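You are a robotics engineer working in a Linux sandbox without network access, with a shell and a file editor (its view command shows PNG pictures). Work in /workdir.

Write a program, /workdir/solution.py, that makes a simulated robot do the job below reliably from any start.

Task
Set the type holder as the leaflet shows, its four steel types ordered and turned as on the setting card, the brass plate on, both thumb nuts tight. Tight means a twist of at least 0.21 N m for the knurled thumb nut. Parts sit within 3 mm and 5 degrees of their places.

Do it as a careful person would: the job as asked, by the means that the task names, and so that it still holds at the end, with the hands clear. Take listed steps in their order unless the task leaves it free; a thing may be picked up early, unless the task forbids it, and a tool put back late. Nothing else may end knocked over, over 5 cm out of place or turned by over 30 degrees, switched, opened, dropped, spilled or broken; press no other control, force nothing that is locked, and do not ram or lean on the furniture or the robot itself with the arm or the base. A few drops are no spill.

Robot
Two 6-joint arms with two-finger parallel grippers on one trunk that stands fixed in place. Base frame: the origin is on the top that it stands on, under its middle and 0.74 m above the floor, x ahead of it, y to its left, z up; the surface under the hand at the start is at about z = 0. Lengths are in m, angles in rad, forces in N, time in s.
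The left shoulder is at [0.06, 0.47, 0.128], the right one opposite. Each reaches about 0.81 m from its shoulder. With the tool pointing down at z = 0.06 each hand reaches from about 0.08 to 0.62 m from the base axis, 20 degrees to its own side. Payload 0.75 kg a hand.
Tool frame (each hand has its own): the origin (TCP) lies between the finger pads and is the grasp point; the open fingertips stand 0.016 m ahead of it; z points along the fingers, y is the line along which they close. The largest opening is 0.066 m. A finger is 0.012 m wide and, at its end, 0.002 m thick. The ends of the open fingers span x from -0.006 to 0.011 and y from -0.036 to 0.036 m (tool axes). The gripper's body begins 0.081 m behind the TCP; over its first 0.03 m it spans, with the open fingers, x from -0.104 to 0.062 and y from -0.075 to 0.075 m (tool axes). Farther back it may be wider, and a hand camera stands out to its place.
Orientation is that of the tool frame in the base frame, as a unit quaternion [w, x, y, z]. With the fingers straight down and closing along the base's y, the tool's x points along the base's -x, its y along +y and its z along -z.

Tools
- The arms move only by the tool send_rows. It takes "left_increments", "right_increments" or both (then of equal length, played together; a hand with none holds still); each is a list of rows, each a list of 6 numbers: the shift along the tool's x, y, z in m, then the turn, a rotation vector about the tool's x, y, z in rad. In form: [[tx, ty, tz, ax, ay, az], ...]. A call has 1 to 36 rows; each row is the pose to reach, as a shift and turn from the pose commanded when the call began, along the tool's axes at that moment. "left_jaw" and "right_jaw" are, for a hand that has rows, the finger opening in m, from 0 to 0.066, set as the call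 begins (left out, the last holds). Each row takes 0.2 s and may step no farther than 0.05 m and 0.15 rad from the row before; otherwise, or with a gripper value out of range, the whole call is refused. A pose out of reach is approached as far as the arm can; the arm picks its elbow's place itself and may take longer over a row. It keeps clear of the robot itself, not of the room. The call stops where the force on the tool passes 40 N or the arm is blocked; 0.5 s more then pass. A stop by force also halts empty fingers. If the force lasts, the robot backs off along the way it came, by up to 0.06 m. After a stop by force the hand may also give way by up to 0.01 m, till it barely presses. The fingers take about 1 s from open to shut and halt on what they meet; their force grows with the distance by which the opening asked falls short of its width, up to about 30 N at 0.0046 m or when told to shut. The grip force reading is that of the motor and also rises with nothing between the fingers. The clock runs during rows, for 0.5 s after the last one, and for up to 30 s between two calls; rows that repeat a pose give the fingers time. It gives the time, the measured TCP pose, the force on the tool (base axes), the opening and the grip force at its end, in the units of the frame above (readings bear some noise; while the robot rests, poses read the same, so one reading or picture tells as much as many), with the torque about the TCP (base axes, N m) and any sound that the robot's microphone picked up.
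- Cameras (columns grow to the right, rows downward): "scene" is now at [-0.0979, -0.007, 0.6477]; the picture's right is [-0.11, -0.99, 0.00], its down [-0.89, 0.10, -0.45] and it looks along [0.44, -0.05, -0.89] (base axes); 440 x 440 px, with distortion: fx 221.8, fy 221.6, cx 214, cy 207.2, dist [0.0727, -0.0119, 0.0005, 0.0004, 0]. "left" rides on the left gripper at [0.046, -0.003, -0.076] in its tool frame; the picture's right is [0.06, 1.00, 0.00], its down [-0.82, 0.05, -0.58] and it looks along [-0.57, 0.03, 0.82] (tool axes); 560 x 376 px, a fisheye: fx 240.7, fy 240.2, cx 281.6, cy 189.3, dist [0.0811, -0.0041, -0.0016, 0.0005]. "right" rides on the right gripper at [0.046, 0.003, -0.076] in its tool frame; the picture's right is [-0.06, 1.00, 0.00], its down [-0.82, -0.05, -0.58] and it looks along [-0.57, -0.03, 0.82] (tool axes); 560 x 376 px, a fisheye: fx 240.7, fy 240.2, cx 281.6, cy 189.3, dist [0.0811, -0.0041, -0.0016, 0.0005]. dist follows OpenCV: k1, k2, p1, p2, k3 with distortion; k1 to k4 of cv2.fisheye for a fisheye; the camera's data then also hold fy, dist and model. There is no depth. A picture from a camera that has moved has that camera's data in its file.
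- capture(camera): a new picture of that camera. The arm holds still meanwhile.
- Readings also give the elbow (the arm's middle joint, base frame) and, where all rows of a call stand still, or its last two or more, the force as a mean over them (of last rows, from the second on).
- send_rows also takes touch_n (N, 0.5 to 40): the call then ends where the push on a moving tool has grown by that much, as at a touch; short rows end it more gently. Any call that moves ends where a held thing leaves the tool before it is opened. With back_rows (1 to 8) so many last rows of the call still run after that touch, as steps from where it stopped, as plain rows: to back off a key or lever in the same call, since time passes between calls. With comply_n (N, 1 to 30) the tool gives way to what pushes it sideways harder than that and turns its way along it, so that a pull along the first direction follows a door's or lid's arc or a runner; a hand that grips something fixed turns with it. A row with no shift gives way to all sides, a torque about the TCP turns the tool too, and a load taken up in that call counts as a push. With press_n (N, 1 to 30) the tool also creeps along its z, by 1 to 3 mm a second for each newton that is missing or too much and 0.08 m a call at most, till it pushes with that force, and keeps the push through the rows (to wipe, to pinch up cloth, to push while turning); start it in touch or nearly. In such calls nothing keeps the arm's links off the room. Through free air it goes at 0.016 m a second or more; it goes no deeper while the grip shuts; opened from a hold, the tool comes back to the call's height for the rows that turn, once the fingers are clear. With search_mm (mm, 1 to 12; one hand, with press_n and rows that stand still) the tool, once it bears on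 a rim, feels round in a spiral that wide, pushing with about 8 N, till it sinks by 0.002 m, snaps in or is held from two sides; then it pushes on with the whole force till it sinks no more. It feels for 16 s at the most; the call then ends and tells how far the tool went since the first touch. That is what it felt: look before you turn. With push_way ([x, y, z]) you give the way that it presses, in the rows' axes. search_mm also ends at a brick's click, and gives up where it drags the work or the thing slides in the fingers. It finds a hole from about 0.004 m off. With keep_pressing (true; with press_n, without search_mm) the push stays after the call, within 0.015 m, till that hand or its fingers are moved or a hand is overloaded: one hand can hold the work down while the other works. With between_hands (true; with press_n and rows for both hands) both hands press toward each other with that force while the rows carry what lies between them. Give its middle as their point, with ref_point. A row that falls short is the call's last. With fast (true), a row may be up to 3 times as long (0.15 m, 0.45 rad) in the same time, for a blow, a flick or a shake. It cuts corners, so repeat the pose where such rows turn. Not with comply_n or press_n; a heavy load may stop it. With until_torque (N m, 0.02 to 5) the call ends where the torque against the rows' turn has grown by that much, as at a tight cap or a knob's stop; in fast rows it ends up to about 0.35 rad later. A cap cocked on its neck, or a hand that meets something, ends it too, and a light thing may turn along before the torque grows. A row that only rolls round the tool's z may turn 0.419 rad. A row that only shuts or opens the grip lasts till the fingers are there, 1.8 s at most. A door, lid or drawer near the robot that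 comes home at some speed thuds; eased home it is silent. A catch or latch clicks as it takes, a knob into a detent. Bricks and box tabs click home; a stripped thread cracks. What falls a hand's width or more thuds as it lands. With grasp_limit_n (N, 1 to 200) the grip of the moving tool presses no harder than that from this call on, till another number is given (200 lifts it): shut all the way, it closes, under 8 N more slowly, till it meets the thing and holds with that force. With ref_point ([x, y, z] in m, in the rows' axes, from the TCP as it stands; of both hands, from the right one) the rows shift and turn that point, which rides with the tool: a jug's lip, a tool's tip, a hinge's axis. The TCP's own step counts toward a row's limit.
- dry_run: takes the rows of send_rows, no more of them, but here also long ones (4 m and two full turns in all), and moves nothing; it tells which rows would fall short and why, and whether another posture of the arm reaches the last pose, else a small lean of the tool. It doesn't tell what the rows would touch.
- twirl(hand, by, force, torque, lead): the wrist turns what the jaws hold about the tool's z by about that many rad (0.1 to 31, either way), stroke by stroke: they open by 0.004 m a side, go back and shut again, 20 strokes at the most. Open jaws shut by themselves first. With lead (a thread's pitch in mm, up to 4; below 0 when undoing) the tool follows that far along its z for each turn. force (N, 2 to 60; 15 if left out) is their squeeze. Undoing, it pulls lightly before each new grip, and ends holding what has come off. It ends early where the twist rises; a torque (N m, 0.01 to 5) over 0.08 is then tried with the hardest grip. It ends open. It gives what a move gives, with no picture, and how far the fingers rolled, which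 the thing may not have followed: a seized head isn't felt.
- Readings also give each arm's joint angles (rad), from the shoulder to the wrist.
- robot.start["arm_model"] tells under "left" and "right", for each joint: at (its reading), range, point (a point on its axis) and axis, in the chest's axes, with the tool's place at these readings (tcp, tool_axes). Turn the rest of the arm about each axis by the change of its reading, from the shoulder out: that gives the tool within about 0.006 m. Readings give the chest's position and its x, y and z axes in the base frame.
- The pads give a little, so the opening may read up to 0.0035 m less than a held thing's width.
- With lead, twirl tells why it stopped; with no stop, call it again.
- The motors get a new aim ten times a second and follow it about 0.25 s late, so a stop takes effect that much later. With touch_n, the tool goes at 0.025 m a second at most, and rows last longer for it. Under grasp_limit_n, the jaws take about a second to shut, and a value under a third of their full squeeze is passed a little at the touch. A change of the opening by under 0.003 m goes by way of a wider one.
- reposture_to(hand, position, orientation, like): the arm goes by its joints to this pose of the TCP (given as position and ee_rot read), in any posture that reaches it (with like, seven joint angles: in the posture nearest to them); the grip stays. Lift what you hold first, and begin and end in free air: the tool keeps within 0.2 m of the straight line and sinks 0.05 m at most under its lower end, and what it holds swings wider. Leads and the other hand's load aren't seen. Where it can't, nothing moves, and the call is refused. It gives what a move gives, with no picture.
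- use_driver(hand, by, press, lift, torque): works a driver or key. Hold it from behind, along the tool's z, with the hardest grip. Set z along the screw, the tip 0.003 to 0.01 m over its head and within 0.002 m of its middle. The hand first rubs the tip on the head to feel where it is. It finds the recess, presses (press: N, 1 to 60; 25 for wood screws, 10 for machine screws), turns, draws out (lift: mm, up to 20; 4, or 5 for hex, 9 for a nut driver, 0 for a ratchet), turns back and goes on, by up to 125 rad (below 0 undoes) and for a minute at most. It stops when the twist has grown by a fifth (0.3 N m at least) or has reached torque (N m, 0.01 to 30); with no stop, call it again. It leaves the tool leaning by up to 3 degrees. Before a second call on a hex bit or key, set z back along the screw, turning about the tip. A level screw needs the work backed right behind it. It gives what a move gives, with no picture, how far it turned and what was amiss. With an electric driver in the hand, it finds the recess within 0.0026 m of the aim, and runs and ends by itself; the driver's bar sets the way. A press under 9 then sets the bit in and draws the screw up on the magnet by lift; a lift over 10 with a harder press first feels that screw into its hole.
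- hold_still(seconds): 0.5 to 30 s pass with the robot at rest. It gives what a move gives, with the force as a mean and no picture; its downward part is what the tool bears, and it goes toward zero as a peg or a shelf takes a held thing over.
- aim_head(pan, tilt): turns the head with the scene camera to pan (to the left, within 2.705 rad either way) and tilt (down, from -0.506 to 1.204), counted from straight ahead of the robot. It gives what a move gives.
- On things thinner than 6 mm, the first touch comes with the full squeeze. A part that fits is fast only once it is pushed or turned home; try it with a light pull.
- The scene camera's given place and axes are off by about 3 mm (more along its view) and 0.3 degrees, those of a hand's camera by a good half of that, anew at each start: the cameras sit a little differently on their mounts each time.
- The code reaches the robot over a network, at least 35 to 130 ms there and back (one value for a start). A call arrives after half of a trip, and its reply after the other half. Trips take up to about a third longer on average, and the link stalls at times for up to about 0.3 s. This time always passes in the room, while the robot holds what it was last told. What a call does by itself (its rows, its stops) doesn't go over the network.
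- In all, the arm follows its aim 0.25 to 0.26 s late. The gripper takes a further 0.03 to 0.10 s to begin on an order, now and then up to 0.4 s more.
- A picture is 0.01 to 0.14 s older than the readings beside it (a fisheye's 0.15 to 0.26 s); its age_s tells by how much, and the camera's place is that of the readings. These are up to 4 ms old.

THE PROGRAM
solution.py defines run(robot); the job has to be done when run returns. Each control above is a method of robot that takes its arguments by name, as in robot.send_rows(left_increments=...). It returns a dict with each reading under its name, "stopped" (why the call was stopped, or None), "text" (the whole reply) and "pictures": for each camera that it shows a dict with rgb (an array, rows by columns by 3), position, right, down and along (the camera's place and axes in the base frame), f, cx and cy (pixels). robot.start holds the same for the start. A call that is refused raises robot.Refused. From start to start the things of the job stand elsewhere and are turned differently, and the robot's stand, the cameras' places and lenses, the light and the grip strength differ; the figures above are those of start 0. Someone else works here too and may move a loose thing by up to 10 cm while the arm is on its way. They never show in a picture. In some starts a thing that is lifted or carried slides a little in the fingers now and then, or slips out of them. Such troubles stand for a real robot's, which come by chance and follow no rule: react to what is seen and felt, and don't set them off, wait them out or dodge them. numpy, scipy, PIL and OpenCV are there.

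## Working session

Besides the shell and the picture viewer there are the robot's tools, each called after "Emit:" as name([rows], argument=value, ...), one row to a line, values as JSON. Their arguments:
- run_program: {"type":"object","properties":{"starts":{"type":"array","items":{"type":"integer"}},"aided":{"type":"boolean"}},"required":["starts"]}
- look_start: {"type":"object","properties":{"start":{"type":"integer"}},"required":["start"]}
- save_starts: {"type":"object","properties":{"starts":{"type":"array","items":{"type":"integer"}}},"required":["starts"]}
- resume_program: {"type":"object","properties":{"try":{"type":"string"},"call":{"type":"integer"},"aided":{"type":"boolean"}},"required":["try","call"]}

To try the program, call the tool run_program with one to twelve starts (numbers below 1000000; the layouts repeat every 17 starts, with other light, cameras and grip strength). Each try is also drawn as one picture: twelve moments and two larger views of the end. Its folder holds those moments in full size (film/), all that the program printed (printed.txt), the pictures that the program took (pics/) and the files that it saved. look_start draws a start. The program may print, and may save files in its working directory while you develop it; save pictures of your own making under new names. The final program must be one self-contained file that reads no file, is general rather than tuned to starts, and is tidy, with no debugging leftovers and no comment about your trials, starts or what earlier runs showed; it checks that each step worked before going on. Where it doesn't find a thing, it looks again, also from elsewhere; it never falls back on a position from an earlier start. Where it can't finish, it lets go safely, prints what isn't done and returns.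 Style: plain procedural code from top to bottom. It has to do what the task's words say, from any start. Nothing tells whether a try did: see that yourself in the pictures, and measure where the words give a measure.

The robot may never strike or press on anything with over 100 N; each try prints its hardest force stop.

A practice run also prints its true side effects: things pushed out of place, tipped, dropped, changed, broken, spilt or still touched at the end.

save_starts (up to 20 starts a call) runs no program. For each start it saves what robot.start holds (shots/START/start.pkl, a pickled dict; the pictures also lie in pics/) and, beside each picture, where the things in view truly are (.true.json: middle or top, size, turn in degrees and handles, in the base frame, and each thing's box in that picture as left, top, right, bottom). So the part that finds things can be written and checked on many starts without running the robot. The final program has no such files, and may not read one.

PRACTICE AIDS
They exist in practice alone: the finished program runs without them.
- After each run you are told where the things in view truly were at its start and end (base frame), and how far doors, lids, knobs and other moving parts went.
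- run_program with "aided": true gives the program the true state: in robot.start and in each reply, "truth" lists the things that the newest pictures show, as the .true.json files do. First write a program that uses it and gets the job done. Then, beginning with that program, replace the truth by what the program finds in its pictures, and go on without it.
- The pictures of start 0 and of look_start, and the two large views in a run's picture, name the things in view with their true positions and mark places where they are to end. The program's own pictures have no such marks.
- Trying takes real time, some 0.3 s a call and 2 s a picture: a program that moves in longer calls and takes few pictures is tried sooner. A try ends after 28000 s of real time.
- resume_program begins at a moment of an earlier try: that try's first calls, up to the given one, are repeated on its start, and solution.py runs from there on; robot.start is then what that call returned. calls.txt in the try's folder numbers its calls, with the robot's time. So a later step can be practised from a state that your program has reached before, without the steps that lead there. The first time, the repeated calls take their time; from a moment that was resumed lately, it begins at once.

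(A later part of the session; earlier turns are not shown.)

```bash
cd /workdir; cat src/00_head.py src/10_arms.py src/20_shapes.py src/25_parts.py
```

```text
"""Sets the type holder: four steel types, the brass plate and two thumb nuts."""
from functools import lru_cache
from itertools import chain, islice

import cv2
import numpy as np
from scipy.spatial.transform import Rotation

HANDS = ("left", "right")
DOWN = np.diag([-1.0, 1.0, -1.0])
UP = np.array([0.0, 0.0, 1.0])
state = {}


class Trouble(Exception):
    """A step did not work; the message says which."""


# ---------------------------------------------------------------- poses

def turn(vector):
    return cv2.Rodrigues(np.array(vector, float))[0]


def turn_of(matrix):
    return Rotation.from_matrix(matrix).as_rotvec()


def frame(position=(0, 0, 0), axes=None):
    pose = np.eye(4)
    pose[:3, 3] = position
    if axes is not None:
        pose[:3, :3] = axes
    return pose


def upright(x, y, z, yaw):
    return frame((x, y, z), turn((0, 0, yaw)))


def inverse(pose):
    return frame(-pose[:3, :3].T @ pose[:3, 3], pose[:3, :3].T)


def apply(pose, points):
    return np.asarray(points, float) @ pose[:3, :3].T + pose[:3, 3]


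def shifted(pose, shift):
    return frame(pose[:3, 3] + shift, pose[:3, :3])


def nudged(pose, step):
    """The pose after a shift and turn along its own axes."""
    return pose @ frame(step[:3], turn(step[3:]))


def step_between(start, end):
    relative = inverse(start) @ end
    return np.r_[relative[:3, 3], turn_of(relative[:3, :3])]


def yaw_of(pose):
    return np.arctan2(pose[1, 0] - pose[0, 1], pose[0, 0] + pose[1, 1])


def levelled(pose, z):
    return upright(pose[0, 3], pose[1, 3], z, yaw_of(pose))


def distance(one, other):
    return np.linalg.norm(one[:3, 3] - other[:3, 3])


def wrap(angle):
    return (angle + np.pi) % (2 * np.pi) - np.pi


def unit(vectors):
    vectors = np.asarray(vectors, float)
    return vectors / np.maximum(np.linalg.norm(vectors, axis=-1, keepdims=True), 1e-12)


# ---------------------------------------------------------------- arms

JOINTS = [0, 1, 3, 4, 5, 6]
DEAD_BAND = np.array([0.0047, 0.0115, 0.0075, 0.003, 0.0015, 0.0055])
SMALLEST_STEP = np.array([0.0012, 0.002, 0.003, 0.003, 0.003, 0.003])


def set_up_arm(hand):
    """Notes the arm's joints. Their true angles differ from the readings by offsets that the pictures will tell."""
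    start = state["robot"].start
    model, chest = start["arm_model"][hand], np.array(start["chest position"])
    axes = Rotation.from_matrix(np.array(model["tool_axes"]).T).as_matrix()
    state[hand] = dict(
        at=np.array(model["at"])[JOINTS], range=np.array(model["range"])[JOINTS],
        point=np.array(model["point"])[JOINTS] + chest, axis=unit(np.array(model["axis"])[JOINTS]),
        tool=frame(np.array(model["tcp"]) + chest, axes), lead=np.zeros(6),
        offset=np.zeros(6), doubt=np.diag([0.01, 0.02, 0.03, 0.04, 0.05, 0.05]) ** 2, held=None)


def forward(hand, angles):
    """Tool pose and Jacobian at these joint angles."""
    arm = state[hand]
    pose, axes, points = np.eye(4), [], []
    for axis, point, angle in zip(arm["axis"], arm["point"], angles - arm["at"]):
        axes.append(pose[:3, :3] @ axis)
        points.append(apply(pose, point))
        matrix = turn(axis * angle)
        pose = pose @ frame(point - matrix @ point, matrix)
    pose = pose @ arm["tool"]
    return pose, np.c_[np.cross(axes, pose[:3, 3] - points), axes].T


def solve(hand, goal, angles=None):
    """Joint angles that give the pose, or None where there are none."""
    arm = state[hand]
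    fresh = angles is None
    if fresh:
        wrist = goal[:3, 3] - 0.2 * goal[:3, 2] - arm["point"][0]
        waist = np.arctan2(wrist[1], wrist[0]) * np.sign(arm["axis"][0][2])
        angles = np.array([waist, 0.2, 1.4, 0.0, 1.5, 0.0])
        roll = turn_of(forward(hand, angles)[0][:3, :3].T @ goal[:3, :3])[2]
        angles[5] = roll * np.sign(arm["axis"][5] @ arm["tool"][:3, 2])
    for _ in range(25):
        pose, jacobian = forward(hand, angles)
        error = np.r_[goal[:3, 3] - pose[:3, 3], turn_of(goal[:3, :3] @ pose[:3, :3].T)]
        if np.abs(error).max() < 1e-5:
            return np.r_[angles[:5], wrap(angles[5])] if fresh else angles
        step = np.linalg.solve(jacobian.T @ jacobian + 1e-6 * np.eye(6), jacobian.T @ error)
        angles = angles + step * min(1.0, 0.5 / np.abs(step).max())
    return None


def elbow_at(hand, angles):
    arm = state[hand]
    point = arm["point"][2]
    for i in (1, 0):
        point = arm["point"][i] + turn(arm["axis"][i] * (angles[i] - arm["at"][i])) @ (point - arm["point"][i])
    return point


def reading(hand, name):
    return state["reply"][hand + "_" + name]


def read_pose(hand):
    w, x, y, z = reading(hand, "ee_rot")
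    return frame(reading(hand, "position"), Rotation.from_quat([x, y, z, w]).as_matrix())


def read_angles(hand, pose=None):
    """The joint readings, refined by the reading of the tool's pose."""
    angles = np.array(reading(hand, "joint angles"))[JOINTS]
    refined = solve(hand, read_pose(hand) if pose is None else pose, angles)
    return angles if refined is None or np.abs(refined - angles).max() > 0.05 else refined


def roll_in(hand, angles):
    """The wrist's angle in a posture, counted clockwise as seen from above."""
    arm = state[hand]
    return angles[5] * np.sign(arm["axis"][5] @ arm["tool"][:3, 2])


def tool_pose(hand):
    """Where the tool truly is."""
    return forward(hand, read_angles(hand) + state[hand]["offset"])[0]


def path_between(hand, start, end, fractions):
    """Poses on a straight line between two postures; the wrist rolls the way that stays within its range."""
    first, last = forward(hand, start)[0][:3, 3], forward(hand, end)[0][:3, 3]
    shoulder = state[hand]["point"][0]
    poses = []
    for s in fractions:
        pose = forward(hand, start + s * (end - start))[0]
        position = first + s * (last - first)
        a, b = position - shoulder, pose[:3, 3] - shoulder
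        swing = wrap(np.arctan2(a[1], a[0]) - np.arctan2(b[1], b[0]))
        poses.append(frame(position, turn((0, 0, swing)) @ pose[:3, :3]))
    return poses


def rows_to(command, poses):
    """The rows that lead from the commanded pose through these poses; their turns run on past half a circle."""
    rows = [np.zeros(6)]
    for pose in poses:
        row = step_between(command, pose)
        other = row[3:] - 2 * np.pi * unit(row[3:])
        if np.linalg.norm(other - rows[-1][3:]) < np.linalg.norm(row[3:] - rows[-1][3:]):
            row[3:] = other
        rows.append(row)
    return [row.tolist() for row in rows[1:]]


def send(hand, rows, jaw=None, **options):
    """Plays rows with one hand. Gives why they were stopped, or None."""
    options[hand + "_increments"] = np.array(rows, float).tolist()
    if jaw is not None:
        options[hand + "_jaw"] = float(jaw)
    try:
        state["reply"] = state["robot"].send_rows(**options)
    except state["robot"].Refused as refusal:
        raise Trouble("a move was refused (%s)" % refusal)
    return state["reply"]["stopped"]


def move(hand, goal, stride=0.04, rest=0, **options):
    """Moves the tool straight to a pose; each joint's command leads by its dead band. Gives why it stopped, or None."""
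    arm = state[hand]
    now, end = read_angles(hand), solve(hand, goal)
    if end is None:
        raise Trouble("a pose is out of the %s arm's reach" % hand)
    end = end - arm["offset"]
    lead = np.where(np.abs(end - now) > SMALLEST_STEP, np.sign(end - now) * DEAD_BAND, arm["lead"])
    fractions = np.linspace(0, 1, 13)
    poses = path_between(hand, now + lead, end + lead, fractions)
    steps = np.array([step_between(a, b) for a, b in zip(poses, poses[1:])])
    cost = np.maximum(np.linalg.norm(steps[:, :3], axis=1) / stride, np.linalg.norm(steps[:, 3:], axis=1) / 0.11) + 1e-9
    marks = np.linspace(0, cost.sum(), int(cost.sum()) + 2)
    poses = path_between(hand, now + lead, end + lead, np.interp(marks, np.r_[0, np.cumsum(cost)], fractions))
    poses = poses[int(cost.sum() < 0.5):] + poses[-1:] * rest
    command, stopped = forward(hand, now + arm["lead"])[0], None
    while poses and not stopped:
        part, poses = poses[:26], poses[26:]
        stopped = send(hand, rows_to(command, part), **options)
        command = part[-1]
    after = read_angles(hand)
    slack, at_rim = np.clip(end + lead - after, -2 * DEAD_BAND, 2 * DEAD_BAND), np.sign(after - now) * DEAD_BAND
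    share = np.interp(np.abs(after - now), [0.002, 0.004, 0.03], [0, 0.5, 1])
    arm["lead"] = slack + share * (at_rim - slack)
    return stopped


def settle(hand, goal, tolerance=0.0012, tries=3):
    """Brings the tool to a pose, correcting until the readings agree. Gives the distance that is left."""
    for attempt in range(tries + 1):
        error = step_between(goal, tool_pose(hand))
        left = max(np.linalg.norm(error[:3]), 0.05 * np.linalg.norm(error[3:]))
        blocked = np.dot(reading(hand, "wrist_force"), unit(tool_pose(hand)[:3, 3] - goal[:3, 3])) > 17
        if left < tolerance or attempt == tries or blocked:
            return left
        move(hand, goal, rest=1)


def set_jaw(hand, opening):
    """Opens or shuts the fingers, which may pull the arm off its command. Gives their opening."""
    before = read_angles(hand)
    send(hand, np.zeros((2, 6)), opening)
    state[hand]["lead"] = state[hand]["lead"] + before - read_angles(hand)
    return reading(hand, "grip_width")


# ---------------------------------------------------------------- shapes
# A shape is a table of edge points and a list of solid boxes (x0, x1, y0, y1, z0, z1). A row of the table holds
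# the place, the edge's direction, two normals that must both face the eye, whether the edge's left side is the
# brighter (1), the darker (-1) or either (0), the colour channel and a weight.

GREY, BRASS, RED = 0, 1, 2


def edge(start, end, faces, side=0, channel=GREY, weight=1.0, spacing=0.003):
    start, way = np.array(start, float), np.subtract(end, start)
    count = max(1, int(round(np.linalg.norm(way) / spacing))) * (weight > 0)
    places = start + ((np.arange(count) + 0.5) / max(count, 1))[:, None] * way
    return np.c_[places, np.tile(np.r_[unit(way), faces[0], faces[1], side, channel, weight], (count, 1))]


def mark(corners, **options):
    """The rim of a flat patch, its corners given anticlockwise as seen from its front."""
    corners = np.array(corners, float)
    normal = unit(np.cross(corners[1] - corners[0], corners[2] - corners[1]))
    return np.vstack([edge(a, b, (normal, normal), **options) for a, b in zip(corners, np.roll(corners, -1, 0))])


def oblong(x0, x1, y0, y1, z):
    return np.array([(x0, y0, z), (x1, y0, z), (x1, y1, z), (x0, y1, z)], float)


def square(x, y, z, half):
    return oblong(x - half, x + half, y - half, y + half, z)


def circle(x, y, z, radius, count):
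    angles = 2 * np.pi * np.arange(count) / count
    radius = radius / np.cos(np.pi / count)
    return np.c_[x + radius * np.cos(angles), y + radius * np.sin(angles), np.full(count, z)]


def prism(foot, top, inner=0.5, **options):
    """The edges of an upright prism: as its outline, and where two of its faces are seen to meet."""
    head = np.c_[foot[:, :2], np.full(len(foot), top)]
    normals = unit(np.cross(np.roll(foot, -1, 0) - foot, UP))
    rows = []
    for i in range(len(foot)):
        j = (i + 1) % len(foot)
        for a, b, left, right, weight in ((head[i], head[j], UP, normals[i], inner), (foot[j], foot[i], -UP, normals[i], inner),
                                          (foot[j], head[j], normals[i], normals[j], inner * (len(foot) == 4))):
            rows += [edge(a, b, (left, -right), **options), edge(b, a, (right, -left), **options),
                     edge(a, b, (left, right), **dict(options, side=0, channel=GREY, weight=weight))]
    return np.vstack(rows)


def block(box, **options):
    return prism(oblong(*box[:5]), box[5], **options)


def corners_of(boxes):
    return np.array([(x, y, z) for box in boxes for x in box[0:2] for y in box[2:4] for z in box[4:6]])


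def shape(edges, boxes):
    return dict(edges=np.vstack(edges), boxes=np.array(boxes, float).reshape(-1, 6))


def moved(form, pose):
    """The same shape, given in other axes."""
    edges = form["edges"].copy()
    edges[:, :12] = (edges[:, :12].reshape(-1, 3) @ pose[:3, :3].T).reshape(-1, 12)
    edges[:, :3] += pose[:3, 3]
    corners = apply(pose, corners_of(form["boxes"])).reshape(-1, 8, 3)
    return shape([edges], np.stack([corners.min(1), corners.max(1)], 2))


def joined(*forms):
    return shape([form["edges"] for form in forms], np.vstack([form["boxes"] for form in forms]))


# ---------------------------------------------------------------- the parts
# Each part's origin is under its middle. Turned by zero it stands as in the finished job.

SIGNS = ("K", "4", "3", "7")  # in the leaflet's order, which runs from right to left on the setting card
PITCH = 0.026
POCKETS = dict(zip(SIGNS, (np.arange(4) - 1.5) * PITCH))
STUDS = (-0.086, 0.086)
BLOCK_TOP, POCKET_FLOOR, PAD_TOP, THREAD_START, STUD_TOP = 0.04, 0.024, 0.05, 0.062, 0.0695
SHANK, HEAD, SIGN_TOP = (-0.009, 0.009, -0.009, 0.009, 0, 0.026), (-0.0063, 0.0063, -0.0063, 0.0063, 0.026, 0.04), 0.0425
PLATE_BOX, TRAY_TOP = (-0.016, 0.016, -0.1, 0.1, 0, 0.006), 0.0145
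REST = [(-0.023, 0.023, -0.068, 0.068, 0, 0.005), (-0.023, 0.023, -0.068, -0.054, 0, 0.014), (-0.023, 0.023, 0.054, 0.068, 0, 0.014)]
NUT_SEAT = PAD_TOP + PLATE_BOX[5]
NUT_RADIUS, NUT_HEIGHT, COLLAR_RADIUS, COLLAR_HEIGHT = 0.014, 0.015, 0.0089, 0.0034
STROKES = {  # the raised signs, as lines from (x, y) to (x, y) in mm
    "K": [(-5.5, -3.4, 5.5, -3.4), (5.1, 3.9, -1.0, -3.4), (0.8, -0.9, -5.3, 3.8)],
    "4": [(-5.6, 1.8, 5.8, 1.8), (5.3, 1.8, -1.5, -4.2), (-1.5, 4.5, -1.5, -4.5)],
    "3": [(-5.4, 3.3, 5.4, 3.3), (4.5, 4.2, 4.5, -4.1), (0.0, 3.3, 0.0, -2.3), (-4.4, 4.2, -4.4, -4.1)],
    "7": [(4.5, 4.4, 4.5, -4.1), (4.8, 3.6, -5.4, -1.3)]}
FINGER = np.array([(0.0184, 0.0252, -0.0358), (0.0085, 0.0, 0.0168), (-0.0017, 0.0, 0.0167), (-0.0275, 0.0072, -0.054)])
KNUCKLE = np.array([(-0.034, 0.008, -0.07), (0.0, 0.03, -0.08), (0.0211, 0.0239, -0.0714), (0.0259, 0.024, -0.0612),
                    (0.0296, 0.0237, -0.0562), (0.031, 0.0187, -0.0531), (0.030, 0.012, -0.051), (0.019, 0.021, -0.0275)])


def holder_shape():
    base, body = (-0.0419, 0.0419, -0.125, 0.125, 0, 0.01), (-0.0223, 0.0223, -0.1002, 0.1002, 0.01, BLOCK_TOP)
    pads = [(-0.016, 0.016, y - 0.014, y + 0.014, BLOCK_TOP, PAD_TOP) for y in STUDS]
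    studs = [(-0.002, 0.002, y - 0.002, y + 0.002, PAD_TOP, STUD_TOP) for y in STUDS]
    edges = [block(base, side=-1, inner=0, spacing=0.005), block(body, weight=0.5, spacing=0.005)]
    edges += [block(pad, weight=0.4, inner=0.4, spacing=0.005) for pad in pads]
    edges += [mark(square(0, y, BLOCK_TOP, 0.0097), weight=0.6) for y in POCKETS.values()]
    edges += [prism(circle(0, y, PAD_TOP, 0.0026, 10), STUD_TOP, weight=0.4, inner=0.2, spacing=0.004) for y in STUDS]
    for x in (-0.0332, 0.0332):
        for y in (-0.1166, 0.1166):
            edges += [mark(circle(x, y, 0.0119, 0.0045, 8), side=1), mark(circle(x, y, 0.0119, 0.0017, 6), side=-1)]
    edges.append(mark(oblong(-0.0385, -0.0245, 0.0602, 0.096, 0.01), side=1, channel=RED, spacing=0.004))
    return shape(edges, [base, body] + pads + studs)


def stroke_corners(stroke):
    start, end = np.reshape(stroke, (2, 2)) / 1000
    aside = unit(end - start)[::-1] * (-0.001, 0.001)
    return np.c_[[start - aside, end - aside, end + aside, start + aside], np.full(4, SIGN_TOP)]


def type_shape(sign=None):
    edges = [block(SHANK, spacing=0.002), block(HEAD, side=-1, spacing=0.002)]
    strokes = [stroke_corners(stroke) for stroke in STROKES.get(sign, [])]
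    for corners in strokes:
        rim = mark(corners, side=1, weight=0.5, spacing=0.0015)
        covered = [any(cv2.pointPolygonTest(np.float32(1000 * other[:, :2]), tuple(1000 * point[:2]), True) > -0.6
                       for other in strokes if other is not corners) for point in rim]
        edges.append(rim[~np.array(covered)])
    return shape(edges, [SHANK, HEAD, (-0.0055, 0.0055, -0.0045, 0.0045, HEAD[5], SIGN_TOP)])


def plate_shape():
    edges = [block(PLATE_BOX, side=1, channel=BRASS, spacing=0.004)]
    edges += [mark(square(0, y, PLATE_BOX[5], 0.0073), side=-1, weight=0.6) for y in POCKETS.values()]
    edges += [mark(circle(0, y, PLATE_BOX[5], 0.0035, 10), weight=0.6) for y in STUDS]
    return shape(edges, [PLATE_BOX])


def nut_shape(hole, **options):
    edges = [prism(circle(0, 0, COLLAR_HEIGHT, 0.01375, 24), 0.0145, inner=0, weight=0.5),
             prism(circle(0, 0, 0, COLLAR_RADIUS, 16), COLLAR_HEIGHT, inner=0, weight=0.5),
             mark(circle(0, 0, NUT_HEIGHT, 0.0133, 36)), mark(circle(0, 0, NUT_HEIGHT, hole, 16), **options),
             mark(circle(0, 0, COLLAR_HEIGHT, 0.0136, 36)[::-1]), mark(circle(0, 0, 0, COLLAR_RADIUS, 24)[::-1]),
             mark(circle(0, 0, 0, hole, 16)[::-1], **options)]
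    body = [(-x, x, -y, y, COLLAR_HEIGHT, NUT_HEIGHT) for x, y in ((0.0122, 0.0047), (0.0093, 0.0093), (0.0047, 0.0122))]
    return shape(edges, body + [(-0.006, 0.006, -0.006, 0.006, 0, COLLAR_HEIGHT)])


def tray_shape():
    body = (-0.047, 0.047, -0.052, 0.052, 0, TRAY_TOP)
    edges = [block(body, side=1, inner=0, spacing=0.006)]
    edges += [mark(square(x, y, body[5], 0.011), side=-1, spacing=0.006) for x in (-0.0273, 0.0273) for y in (-0.0293, 0.0293)]
    return shape(edges, [body, (-0.012, 0.012, -0.075, 0.075, 0, 0.007)])


def sheet_shape(half, depth, height):
    """A sheet that leans back, its origin in the middle of its foot."""
    return shape([mark([(0, half, 0), (0, -half, 0), (depth, -half, height), (depth, half, height)], side=1, spacing=0.02)], [])


def finger_shape(opening):
    edges = []
    for side in (1, -1):
        corners = (FINGER + (0, opening / 2, 0)) * (1, side, 1)
        corners[0] += 0.35 * (corners[1] - corners[0])
        corners[3] += 0.2 * (corners[2] - corners[3])
        corners = corners[::side]
        edges += [edge(a, b, (-UP, -UP), side=-1, spacing=0.002)[1:-1] for a, b in zip(corners, corners[1:])]
    return shape(edges, [])


# A type may have fallen; a nut may be tipped on its rim, or overturned. A quarter turn stands the fallen type and
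# the tipped nut up, and tips the overturned nut. LYING holds the axes after that turn, given in those before it.
LYING = {name: frame(origin, turn((0, np.pi / 2, 0)))
         for name, origin in dict(fallen=(-0.02, 0, SHANK[1]), tipped=(-0.006, 0, 0.0135), overturned=(-0.0135, 0, 0.009)).items()}
TYPES, NUTS = SIGNS + ("fallen",), ("nut", "tipped", "overturned")
SHEETS = dict(leaflet=(0.212, 0.15, 0.265), card=(0.151, 0.098, 0.179))
SHAPES = dict(holder=holder_shape(), tray=tray_shape(), rest=shape([block(box) for box in REST], REST),
              plate=plate_shape(), nut=nut_shape(0.00415, weight=1.5), type=type_shape())
SHAPES.update({sign: type_shape(sign) for sign in SIGNS})
SHAPES.update({name: sheet_shape(*size) for name, size in SHEETS.items()})
SHAPES.update(fallen=moved(SHAPES["type"], LYING["fallen"]), tipped=moved(SHAPES["nut"], LYING["tipped"]),
              overturned=moved(SHAPES["nut"], LYING["overturned"] @ LYING["tipped"]),
              collar=shape([mark(circle(0, 0, NUT_HEIGHT, COLLAR_RADIUS, 32))], []))
FROM_AFAR = dict(SHAPES, nut=nut_shape(0.0033, side=-1, weight=2.5))  # the nut's dark bore shows better than its chamfer
```

```bash
cd /workdir; cat src/30_vision.py src/40_looking.py
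```

```text
# ---------------------------------------------------------------- pictures

def camera_of(picture):
    axes = np.c_[picture["right"], picture["down"], picture["along"]]
    return frame(picture["position"], Rotation.from_matrix(axes).as_matrix())


def project(view, points, pose=np.eye(4)):
    """The pixels at which points are seen; they are given in the axes of the pose."""
    x, y, z = np.moveaxis(apply(inverse(view["camera"]) @ pose, points), -1, 0)
    k = view["dist"]
    if view["model"] == "fisheye":
        radius = np.hypot(x, y) + 1e-12
        angle = np.minimum(np.arctan2(radius, z), 1.6)
        a = angle * angle
        scale = angle * (1 + a * (k[0] + a * (k[1] + a * (k[2] + a * k[3])))) / radius
        u, v = x * scale, y * scale
    else:
        x, y = x / np.maximum(z, 0.01), y / np.maximum(z, 0.01)
        a = np.minimum(x * x + y * y, 2.5)
        scale = 1 + a * (k[0] + a * (k[1] + a * k[4]))
        u = x * scale + 2 * k[2] * x * y + k[3] * (a + 2 * x * x)
        v = y * scale + k[2] * (a + 2 * y * y) + 2 * k[3] * x * y
    return np.stack([view["f"] * u + view["cx"], view["fy"] * v + view["cy"]], -1)


def view_of(picture, camera):
    """A picture made ready for edge work: the slopes of its brightness, yellowness and redness."""
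    rgb = picture["rgb"].astype(np.float32)
    grey = rgb.mean(2)
    mask = np.zeros(grey.shape, np.uint8)
    cv2.circle(mask, (int(picture["cx"]), int(picture["cy"])), int(picture["f"] * (1.13 if picture["model"] == "fisheye" else 2)), 1, -1)
    mask[:2] = mask[-2:] = mask[:, :2] = mask[:, -2:] = 0
    lit = rgb[::4, ::4][grey[::4, ::4] > 0.7 * grey.mean()]
    red, green, blue = cv2.split(rgb * (np.median(lit) / np.median(lit, axis=0)).astype(np.float32))
    layers = cv2.GaussianBlur(np.dstack([grey, (red + 2 * green) / 3 - blue, red - (green + blue) / 2]), (0, 0), 0.6)
    level = cv2.GaussianBlur(grey, (0, 0), 2.5) + 0.25 * float(np.median(lit))
    slope = [cv2.Scharr(layers, cv2.CV_32F, 1 - k, k) / 32 for k in (0, 1)]
    return dict(picture, camera=camera, mask=mask, grey=grey, slope=slope, level=level, maps={})


def blanked(view, solids, margin=2):
    """The view without what lies in or behind these solids, each given by its corners."""
    mask = view["mask"].copy()
    for corners in solids:
        between = corners[:, None, None] + np.linspace(0, 1, 5)[:, None] * (corners[None, :, None] - corners[:, None, None])
        hull = cv2.convexHull(np.round(project(view, between.reshape(-1, 3))).astype(np.int32))
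        cv2.fillPoly(mask, [hull], 0)
        cv2.polylines(mask, [hull], True, 0, 2 * margin)
    return dict(view, mask=mask)


def sample(image, pixels):
    flat = np.asarray(pixels, np.float32).reshape(len(pixels), -1, 2)
    values = cv2.remap(image, flat, None, cv2.INTER_LINEAR, borderMode=cv2.BORDER_REPLICATE)
    return values.reshape(pixels.shape[:-1] + image.shape[2:])


def nearest(view, pixels):
    height, width = view["mask"].shape
    return np.clip(pixels[..., 1] + 0.5, 0, height - 1).astype(int), np.clip(pixels[..., 0] + 0.5, 0, width - 1).astype(int)


def outline(view, form, pose):
    """The shape's edge points that face the camera and that it doesn't hide itself, with their pixels and normals."""
    eye = apply(inverse(pose), view["camera"][:3, 3])
    edges = form["edges"]
    sight = eye - edges[:, :3]
    facing = ((sight * edges[:, 6:9]).sum(1) > 0) & ((sight * edges[:, 9:12]).sum(1) > 0)
    edges, sight = edges[facing], sight[facing, None] + 1e-9
    a = (form["boxes"][:, 0::2] + 2e-4 - edges[:, None, :3]) / sight
    b = (form["boxes"][:, 1::2] - 2e-4 - edges[:, None, :3]) / sight
    enter, leave = np.minimum(a, b).max(2), np.maximum(a, b).min(2)
    edges = edges[~((leave > np.maximum(enter, 0.002)) & (enter < 1)).any(1)]
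    pixels = project(view, edges[:, :3], pose)
    along = unit(project(view, edges[:, :3] + 1e-4 * edges[:, 3:6], pose) - pixels)
    return edges, pixels, along[:, ::-1] * (1, -1)


def strength(contrast):
    contrast = np.maximum(contrast, 0)
    return contrast ** 2 / (contrast ** 2 + 0.025 ** 2)


def match(view, edges, pixels, normals, reach):
    """For each edge point the offset along its normal to the likeliest edge in the picture, and that edge's strength."""
    offsets = np.arange(-reach - 0.5, reach + 0.51, 0.5)
    spots = pixels[:, None] + offsets[:, None] * normals[:, None]
    tangents = normals[:, None, ::-1] * (1, -1)
    rows, channel = np.arange(len(edges)), edges[:, 13].astype(int)
    slope = sum(sample(view["slope"][k], spots + t * tangents)[rows, :, channel] * normals[:, k:k + 1]
                for k in (0, 1) for t in (-1, 0, 1)) / 3
    slope = np.where(edges[:, 12:13] == 0, np.abs(slope), slope * edges[:, 12:13])
    power = strength(slope / sample(view["level"], spots)) * view["mask"][nearest(view, spots)]
    peak = (slope[:, 1:-1] >= slope[:, :-2]) & (slope[:, 1:-1] > slope[:, 2:])
    merit = peak * power[:, 1:-1] * np.maximum(slope[:, 1:-1], 0) ** 0.3 * np.exp(-(offsets[1:-1] / (0.7 * reach)) ** 2)
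    best = merit.argmax(1) + 1
    a, b, c = slope[rows, best - 1], slope[rows, best], slope[rows, best + 1]
    fine = np.clip(0.25 * (a - c) / np.minimum(a - 2 * b + c, -1e-6), -0.25, 0.25)
    return offsets[best] + fine, power[rows, best] * (merit.max(1) > 0)


def fit(view, form, pose, expected, doubt, reaches=(4, 3, 2, 2)):
    """Moves the shape until its edges lie on the picture's, held to the expected pose by the covariance `doubt`.
    Gives the pose, the share of its edges that was found, and how firmly they fix the pose."""
    prior = np.linalg.inv(doubt)
    score, firmness = 0.0, np.zeros((6, 6))
    for reach in reaches:
        edges, pixels, normals = outline(view, form, pose)
        seen = view["mask"][nearest(view, pixels)] > 0
        if seen.sum() < 10:
            return pose, 0.0, np.zeros((6, 6))
        unseen = edges[~seen, 14].sum()
        edges, pixels, normals = edges[seen], pixels[seen], normals[seen]
        offsets, power = match(view, edges, pixels, normals, reach)
        places = edges[:, :3]
        push = np.array([((project(view, places + 1e-5 * axis, pose) - pixels) * normals).sum(1) for axis in np.eye(3)]).T / 1e-5
        slope = np.c_[push, np.cross(places, push)]
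        pull, step = prior @ step_between(expected, pose), np.zeros(6)
        for scale in (0.6, 0.4, 0.3, 0.25):
            weight = edges[:, 14] * power / (1 + ((slope @ step - offsets) / (scale * reach)) ** 2) ** 2
            firmness = (slope.T * weight) @ slope
            step = np.linalg.solve(firmness + prior, (slope.T * weight) @ offsets - pull)
        pose = nudged(pose, step)
        score = (edges[:, 14] * power * np.exp(-(slope @ step - offsets) ** 2)).sum() / (edges[:, 14].sum() + 0.1 * unseen)
    return pose, score, firmness


def edge_maps(view, blur):
    """Blurred edge directions as complex numbers: signed for each channel, and last of all unsigned."""
    if blur not in view["maps"]:
        slope = np.moveaxis(view["slope"][0] + 1j * view["slope"][1], 2, 0) / view["level"]
        size = np.abs(slope) + 1e-6
        signed = slope / size * strength(size / 1.5)
        maps = np.concatenate([signed, signed[:1] * slope[:1] / size[:1]]).astype(np.complex64)
        view["maps"][blur] = np.array([cv2.GaussianBlur(m.real, (0, 0), blur) + 1j * cv2.GaussianBlur(m.imag, (0, 0), blur) for m in maps])
    return view["maps"][blur]


def sweep(view, form, poses, reach, spacing, count=1):
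    """Slides the shape over a level grid around each pose. Gives the poses at which its edges agree best with the picture."""
    line = np.arange(-reach, reach + 1e-9, spacing)
    shifts = np.array([(x, y, 0.0) for x in line for y in line])
    maps = edge_maps(view, 0.8 if spacing * view["f"] / distance(poses[len(poses) // 2], view["camera"]) < 3 else 1.8)
    results = []
    for pose in poses:
        edges, _, normals = outline(view, form, pose)
        thin = 1 + len(edges) // 130
        edges, normals = edges[::thin], normals[::thin, 0] - 1j * normals[::thin, 1]
        v, u = nearest(view, project(view, apply(pose, edges[:, :3]) + shifts[:, None]))
        layer = np.where(edges[:, 12] == 0, 3, edges[:, 13]).astype(int)
        seen = view["mask"][v, u] * edges[:, 14]
        agreement = (maps[layer, v, u] * np.where(edges[:, 12] == 0, normals, edges[:, 12]) * normals).real
        scores = (agreement * seen).sum(1) / (seen.sum(1) + 0.2 * edges[:, 14].sum() + 1e-9)
        results.append((scores.max(), shifted(pose, shifts[scores.argmax()])))
    results.sort(key=lambda result: -result[0])
    return [pose for _, pose in results[:count]]


# ---------------------------------------------------------------- looking

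FIXED = np.array([0.0003, 0.0003, 0.0003, 0.001, 0.001, 0.001])
LOOSE = np.array([0.02, 0.02, 0.0003, 0.002, 0.002, 0.3])
ASKEW = np.array([0.02, 0.02, 0.008, 0.1, 0.03, 0.3])


def set_up_camera(hand):
    picture = state["robot"].start["pictures"][hand]
    given = inverse(read_pose(hand)) @ camera_of(picture)
    state[hand].update(given_mount=given, mount=given, mount_score=0.6, last=read_angles(hand))
    measure_mount(hand, picture)


def measure_mount(hand, picture):
    """Measures where the camera sits on the hand from the fingers in its picture, where they show better than before."""
    arm = state[hand]
    view, form = view_of(picture, arm["given_mount"]), finger_shape(reading(hand, "grip_width"))
    starts = [frame((x, y, z)) for x in (-0.003, 0, 0.003) for y in (-0.0015, 0.0015) for z in (-0.003, 0, 0.003)]
    fits = [fit(view, form, start, np.eye(4), np.diag([0.003] * 3 + [0.0001] * 3) ** 2, (6, 4, 3, 2)) for start in starts]
    fingers, score, _ = max(fits, key=lambda result: result[1])
    note("mount", hand, fingers[:3, 3] * 1e3, score)
    if score > arm["mount_score"]:
        arm.update(mount=inverse(fingers) @ arm["given_mount"], mount_score=score)


def hand_view(hand, picture):
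    arm = state[hand]
    view = view_of(picture, arm["mount"])
    for side in (1, -1):
        corners = (np.vstack([FINGER[1:], KNUCKLE]) + (0, reading(hand, "grip_width") / 2, 0)) * (1, side, 1)
        border = np.vstack([np.linspace(a, b, 12) for a, b in zip(corners, np.roll(corners, -1, 0))])
        border = np.round(project(view, border)).astype(np.int32)
        cv2.fillPoly(view["mask"], [border], 0)
        cv2.polylines(view["mask"], [border], True, 0, 6)
    angles = read_angles(hand, camera_of(picture) @ inverse(arm["given_mount"]))
    arm["doubt"] = arm["doubt"] + np.diag([0.002 + 0.008 * min(1.0, np.abs(angles - arm["last"]).max())] * 6) ** 2
    arm["last"] = angles
    return dict(view, hand=hand, angles=angles, camera=forward(hand, angles + arm["offset"])[0] @ arm["mount"])


def snap(hand):
    return hand_view(hand, state["robot"].capture(camera=hand)["pictures"][hand])


def slip_of(view, pose):
    """How a thing seems to shift and turn, along its own axes, with each joint's offset."""
    tool, jacobian = forward(view["hand"], view["angles"] + state[view["hand"]]["offset"])
    shift = jacobian[:3] + np.cross(jacobian[3:].T, pose[:3, 3] - tool[:3, 3]).T
    return -np.r_[pose[:3, :3].T @ shift, pose[:3, :3].T @ jacobian[3:]]


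def sighting(view, form, starts, spread, expected=None, reaches=(4, 3, 2, 2)):
    """The best fit of a shape in a picture, from several first guesses."""
    found = []
    for start in starts:
        prior = start if expected is None else expected
        slip, doubt = None, np.diag(spread + 3 * FIXED) ** 2
        if "hand" in view:
            slip = slip_of(view, prior)
            doubt = slip @ state[view["hand"]]["doubt"] @ slip.T + np.diag(spread) ** 2
        pose, score, firmness = fit(view, form, start, prior, doubt, reaches)
        found.append(dict(pose=pose, score=score, firmness=firmness, expected=prior, doubt=doubt, slip=slip))
    return max(found, key=lambda seen: seen["score"])


def learn(view, seen):
    """Corrects the arm's joint offsets, and the view with them, by a sighting. Gives the thing's pose."""
    arm = state[view["hand"]]
    gain = arm["doubt"] @ seen["slip"].T @ np.linalg.inv(seen["doubt"])
    left = np.linalg.inv(np.linalg.inv(seen["doubt"]) + seen["firmness"])
    arm["offset"] = arm["offset"] + gain @ step_between(seen["expected"], seen["pose"])
    arm["doubt"] = arm["doubt"] - gain @ (seen["doubt"] - left) @ gain.T
    before = view["camera"]
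    view["camera"] = forward(view["hand"], view["angles"] + arm["offset"])[0] @ arm["mount"]
    return view["camera"] @ inverse(before) @ seen["pose"]


def along_holes(poses):
    """These poses, each also with those at which a row of holes looks nearly the same."""
    return [pose @ frame((0, y, 0)) for pose in poses for y in (0, -PITCH, PITCH)]


def search_table(view, name, xs, ys, z, yaws):
    """Looks for a large thing all over a stretch of the table. Gives its pose, or None."""
    tiles = [upright(x, y, z, yaw) for x in np.arange(xs[0] + 0.07, xs[1] + 0.07, 0.14)
             for y in np.arange(ys[0] + 0.07, ys[1] + 0.07, 0.14) for yaw in yaws]
    starts = sweep(view, SHAPES[name], tiles, 0.07, 0.01, 6)
    fits = [fit(view, SHAPES[name], pose, pose, np.diag(LOOSE + FIXED * 3) ** 2, (5, 4, 3, 2, 2))
            for pose in (along_holes(starts) if name == "plate" else starts)]
    pose, score, _ = max(fits, key=lambda result: result[1])
    return upright(*pose[:2, 3], z, yaw_of(pose)) if score > 0.35 else None


def busy_spots(view, solids):
    """Places around the holder where the picture shows something small that is none of the known solids, likeliest first."""
    xs, ys = state["holder"][0, 3] + np.arange(-0.3, 0.29, 0.002), state["holder"][1, 3] + np.arange(-0.53, 0.53, 0.002)
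    pixels = project(view, np.dstack(np.meshgrid(xs, ys, [0.018], indexing="ij")))
    clear = blanked(view, solids, 1)["mask"][nearest(view, pixels)]
    table = cv2.GaussianBlur(np.log(sample(view["grey"], pixels) + 40), (0, 0), 0.8)
    slope = (cv2.Scharr(table, cv2.CV_32F, 1, 0) + 1j * cv2.Scharr(table, cv2.CV_32F, 0, 1)) / 32 * clear
    size = np.abs(slope) + 1e-9
    power = np.maximum(np.sqrt(size) - 0.06, 0)
    doubled = power * (slope / size) ** 2
    total, along, across = [cv2.GaussianBlur(np.float32(layer), (0, 0), 4.5) for layer in (power, doubled.real, doubled.imag)]
    detail = total - 1.1 * np.hypot(along, across)
    peaks = np.argwhere((detail == cv2.dilate(detail, np.ones((11, 11)))) & (detail > 0.008))
    return [np.array([xs[i], ys[j], 0]) for i, j in sorted(peaks, key=lambda peak: -detail[tuple(peak)])]


def small_thing_at(view, spot, reach, kinds):
    """The sighting of whichever kind of thing fits best near a spot."""
    found = []
    for kind in kinds:
        yaws = dict(type=np.arange(5) * np.pi / 10, nut=[0]).get(kind, np.arange(16) * np.pi / 8)
        starts = sweep(view, FROM_AFAR[kind], [upright(*spot, yaw) for yaw in yaws], reach, 0.002, 2)
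        found.append(dict(sighting(view, FROM_AFAR[kind], starts, LOOSE), kind=kind))
    return max(found, key=lambda seen: seen["score"])


def shows_collar(view, pose):
    """Whether a nut that is seen from close by has its collar on top."""
    starts = [pose @ frame((x, y, 0)) for x, y in ((0, 0), (0.002, 0), (-0.002, 0), (0, 0.002), (0, -0.002))]
    score = max(fit(view, SHAPES["collar"], start, pose, np.diag([0.0015, 0.0015] + [0.001] * 4) ** 2, (3, 2))[1] for start in starts)
    note("collar", score)
    return score > 0.41


def drawn_sign(sign, grain):
    drawn = np.zeros((34, 34), np.float32)
    for stroke in STROKES[sign]:
        cv2.fillPoly(drawn, [np.round((stroke_corners(stroke)[:, 1::-1] / grain + 16.5) * 16).astype(np.int32)], 1.0, shift=4)
    return cv2.GaussianBlur(drawn, (0, 0), 1.3)[3:-3, 3:-3]


def read_sign(view, spot, reach, signs=SIGNS, grain=0.0004):
    """Looks for the sign of a type that stands near a spot. Gives the likeness, the sign and the type's pose."""
    half = int(reach / grain)
    line = (np.arange(2 * half + 28) - half - 13.5) * grain
    grid = np.dstack(np.meshgrid(line, line, [SIGN_TOP], indexing="ij"))
    drawings = {sign: drawn_sign(sign, grain) for sign in signs}
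    readings = []
    for yaw in np.arange(9) * np.pi / 18:
        pixels = project(view, grid, upright(*spot, yaw))
        patch, clear = sample(view["grey"], pixels), view["mask"][nearest(view, pixels[13:-14, 13:-14])]
        for sign in signs:
            for quarter in range(4):
                likeness = cv2.matchTemplate(patch, np.rot90(drawings[sign], quarter).copy(), cv2.TM_CCOEFF_NORMED) * clear
                i, j = np.unravel_index(likeness.argmax(), likeness.shape)
                pose = upright(*spot, yaw) @ upright((i - half) * grain, (j - half) * grain, 0, quarter * np.pi / 2)
                readings.append((likeness[i, j], sign, pose))
    return max(readings, key=lambda result: result[0])
```

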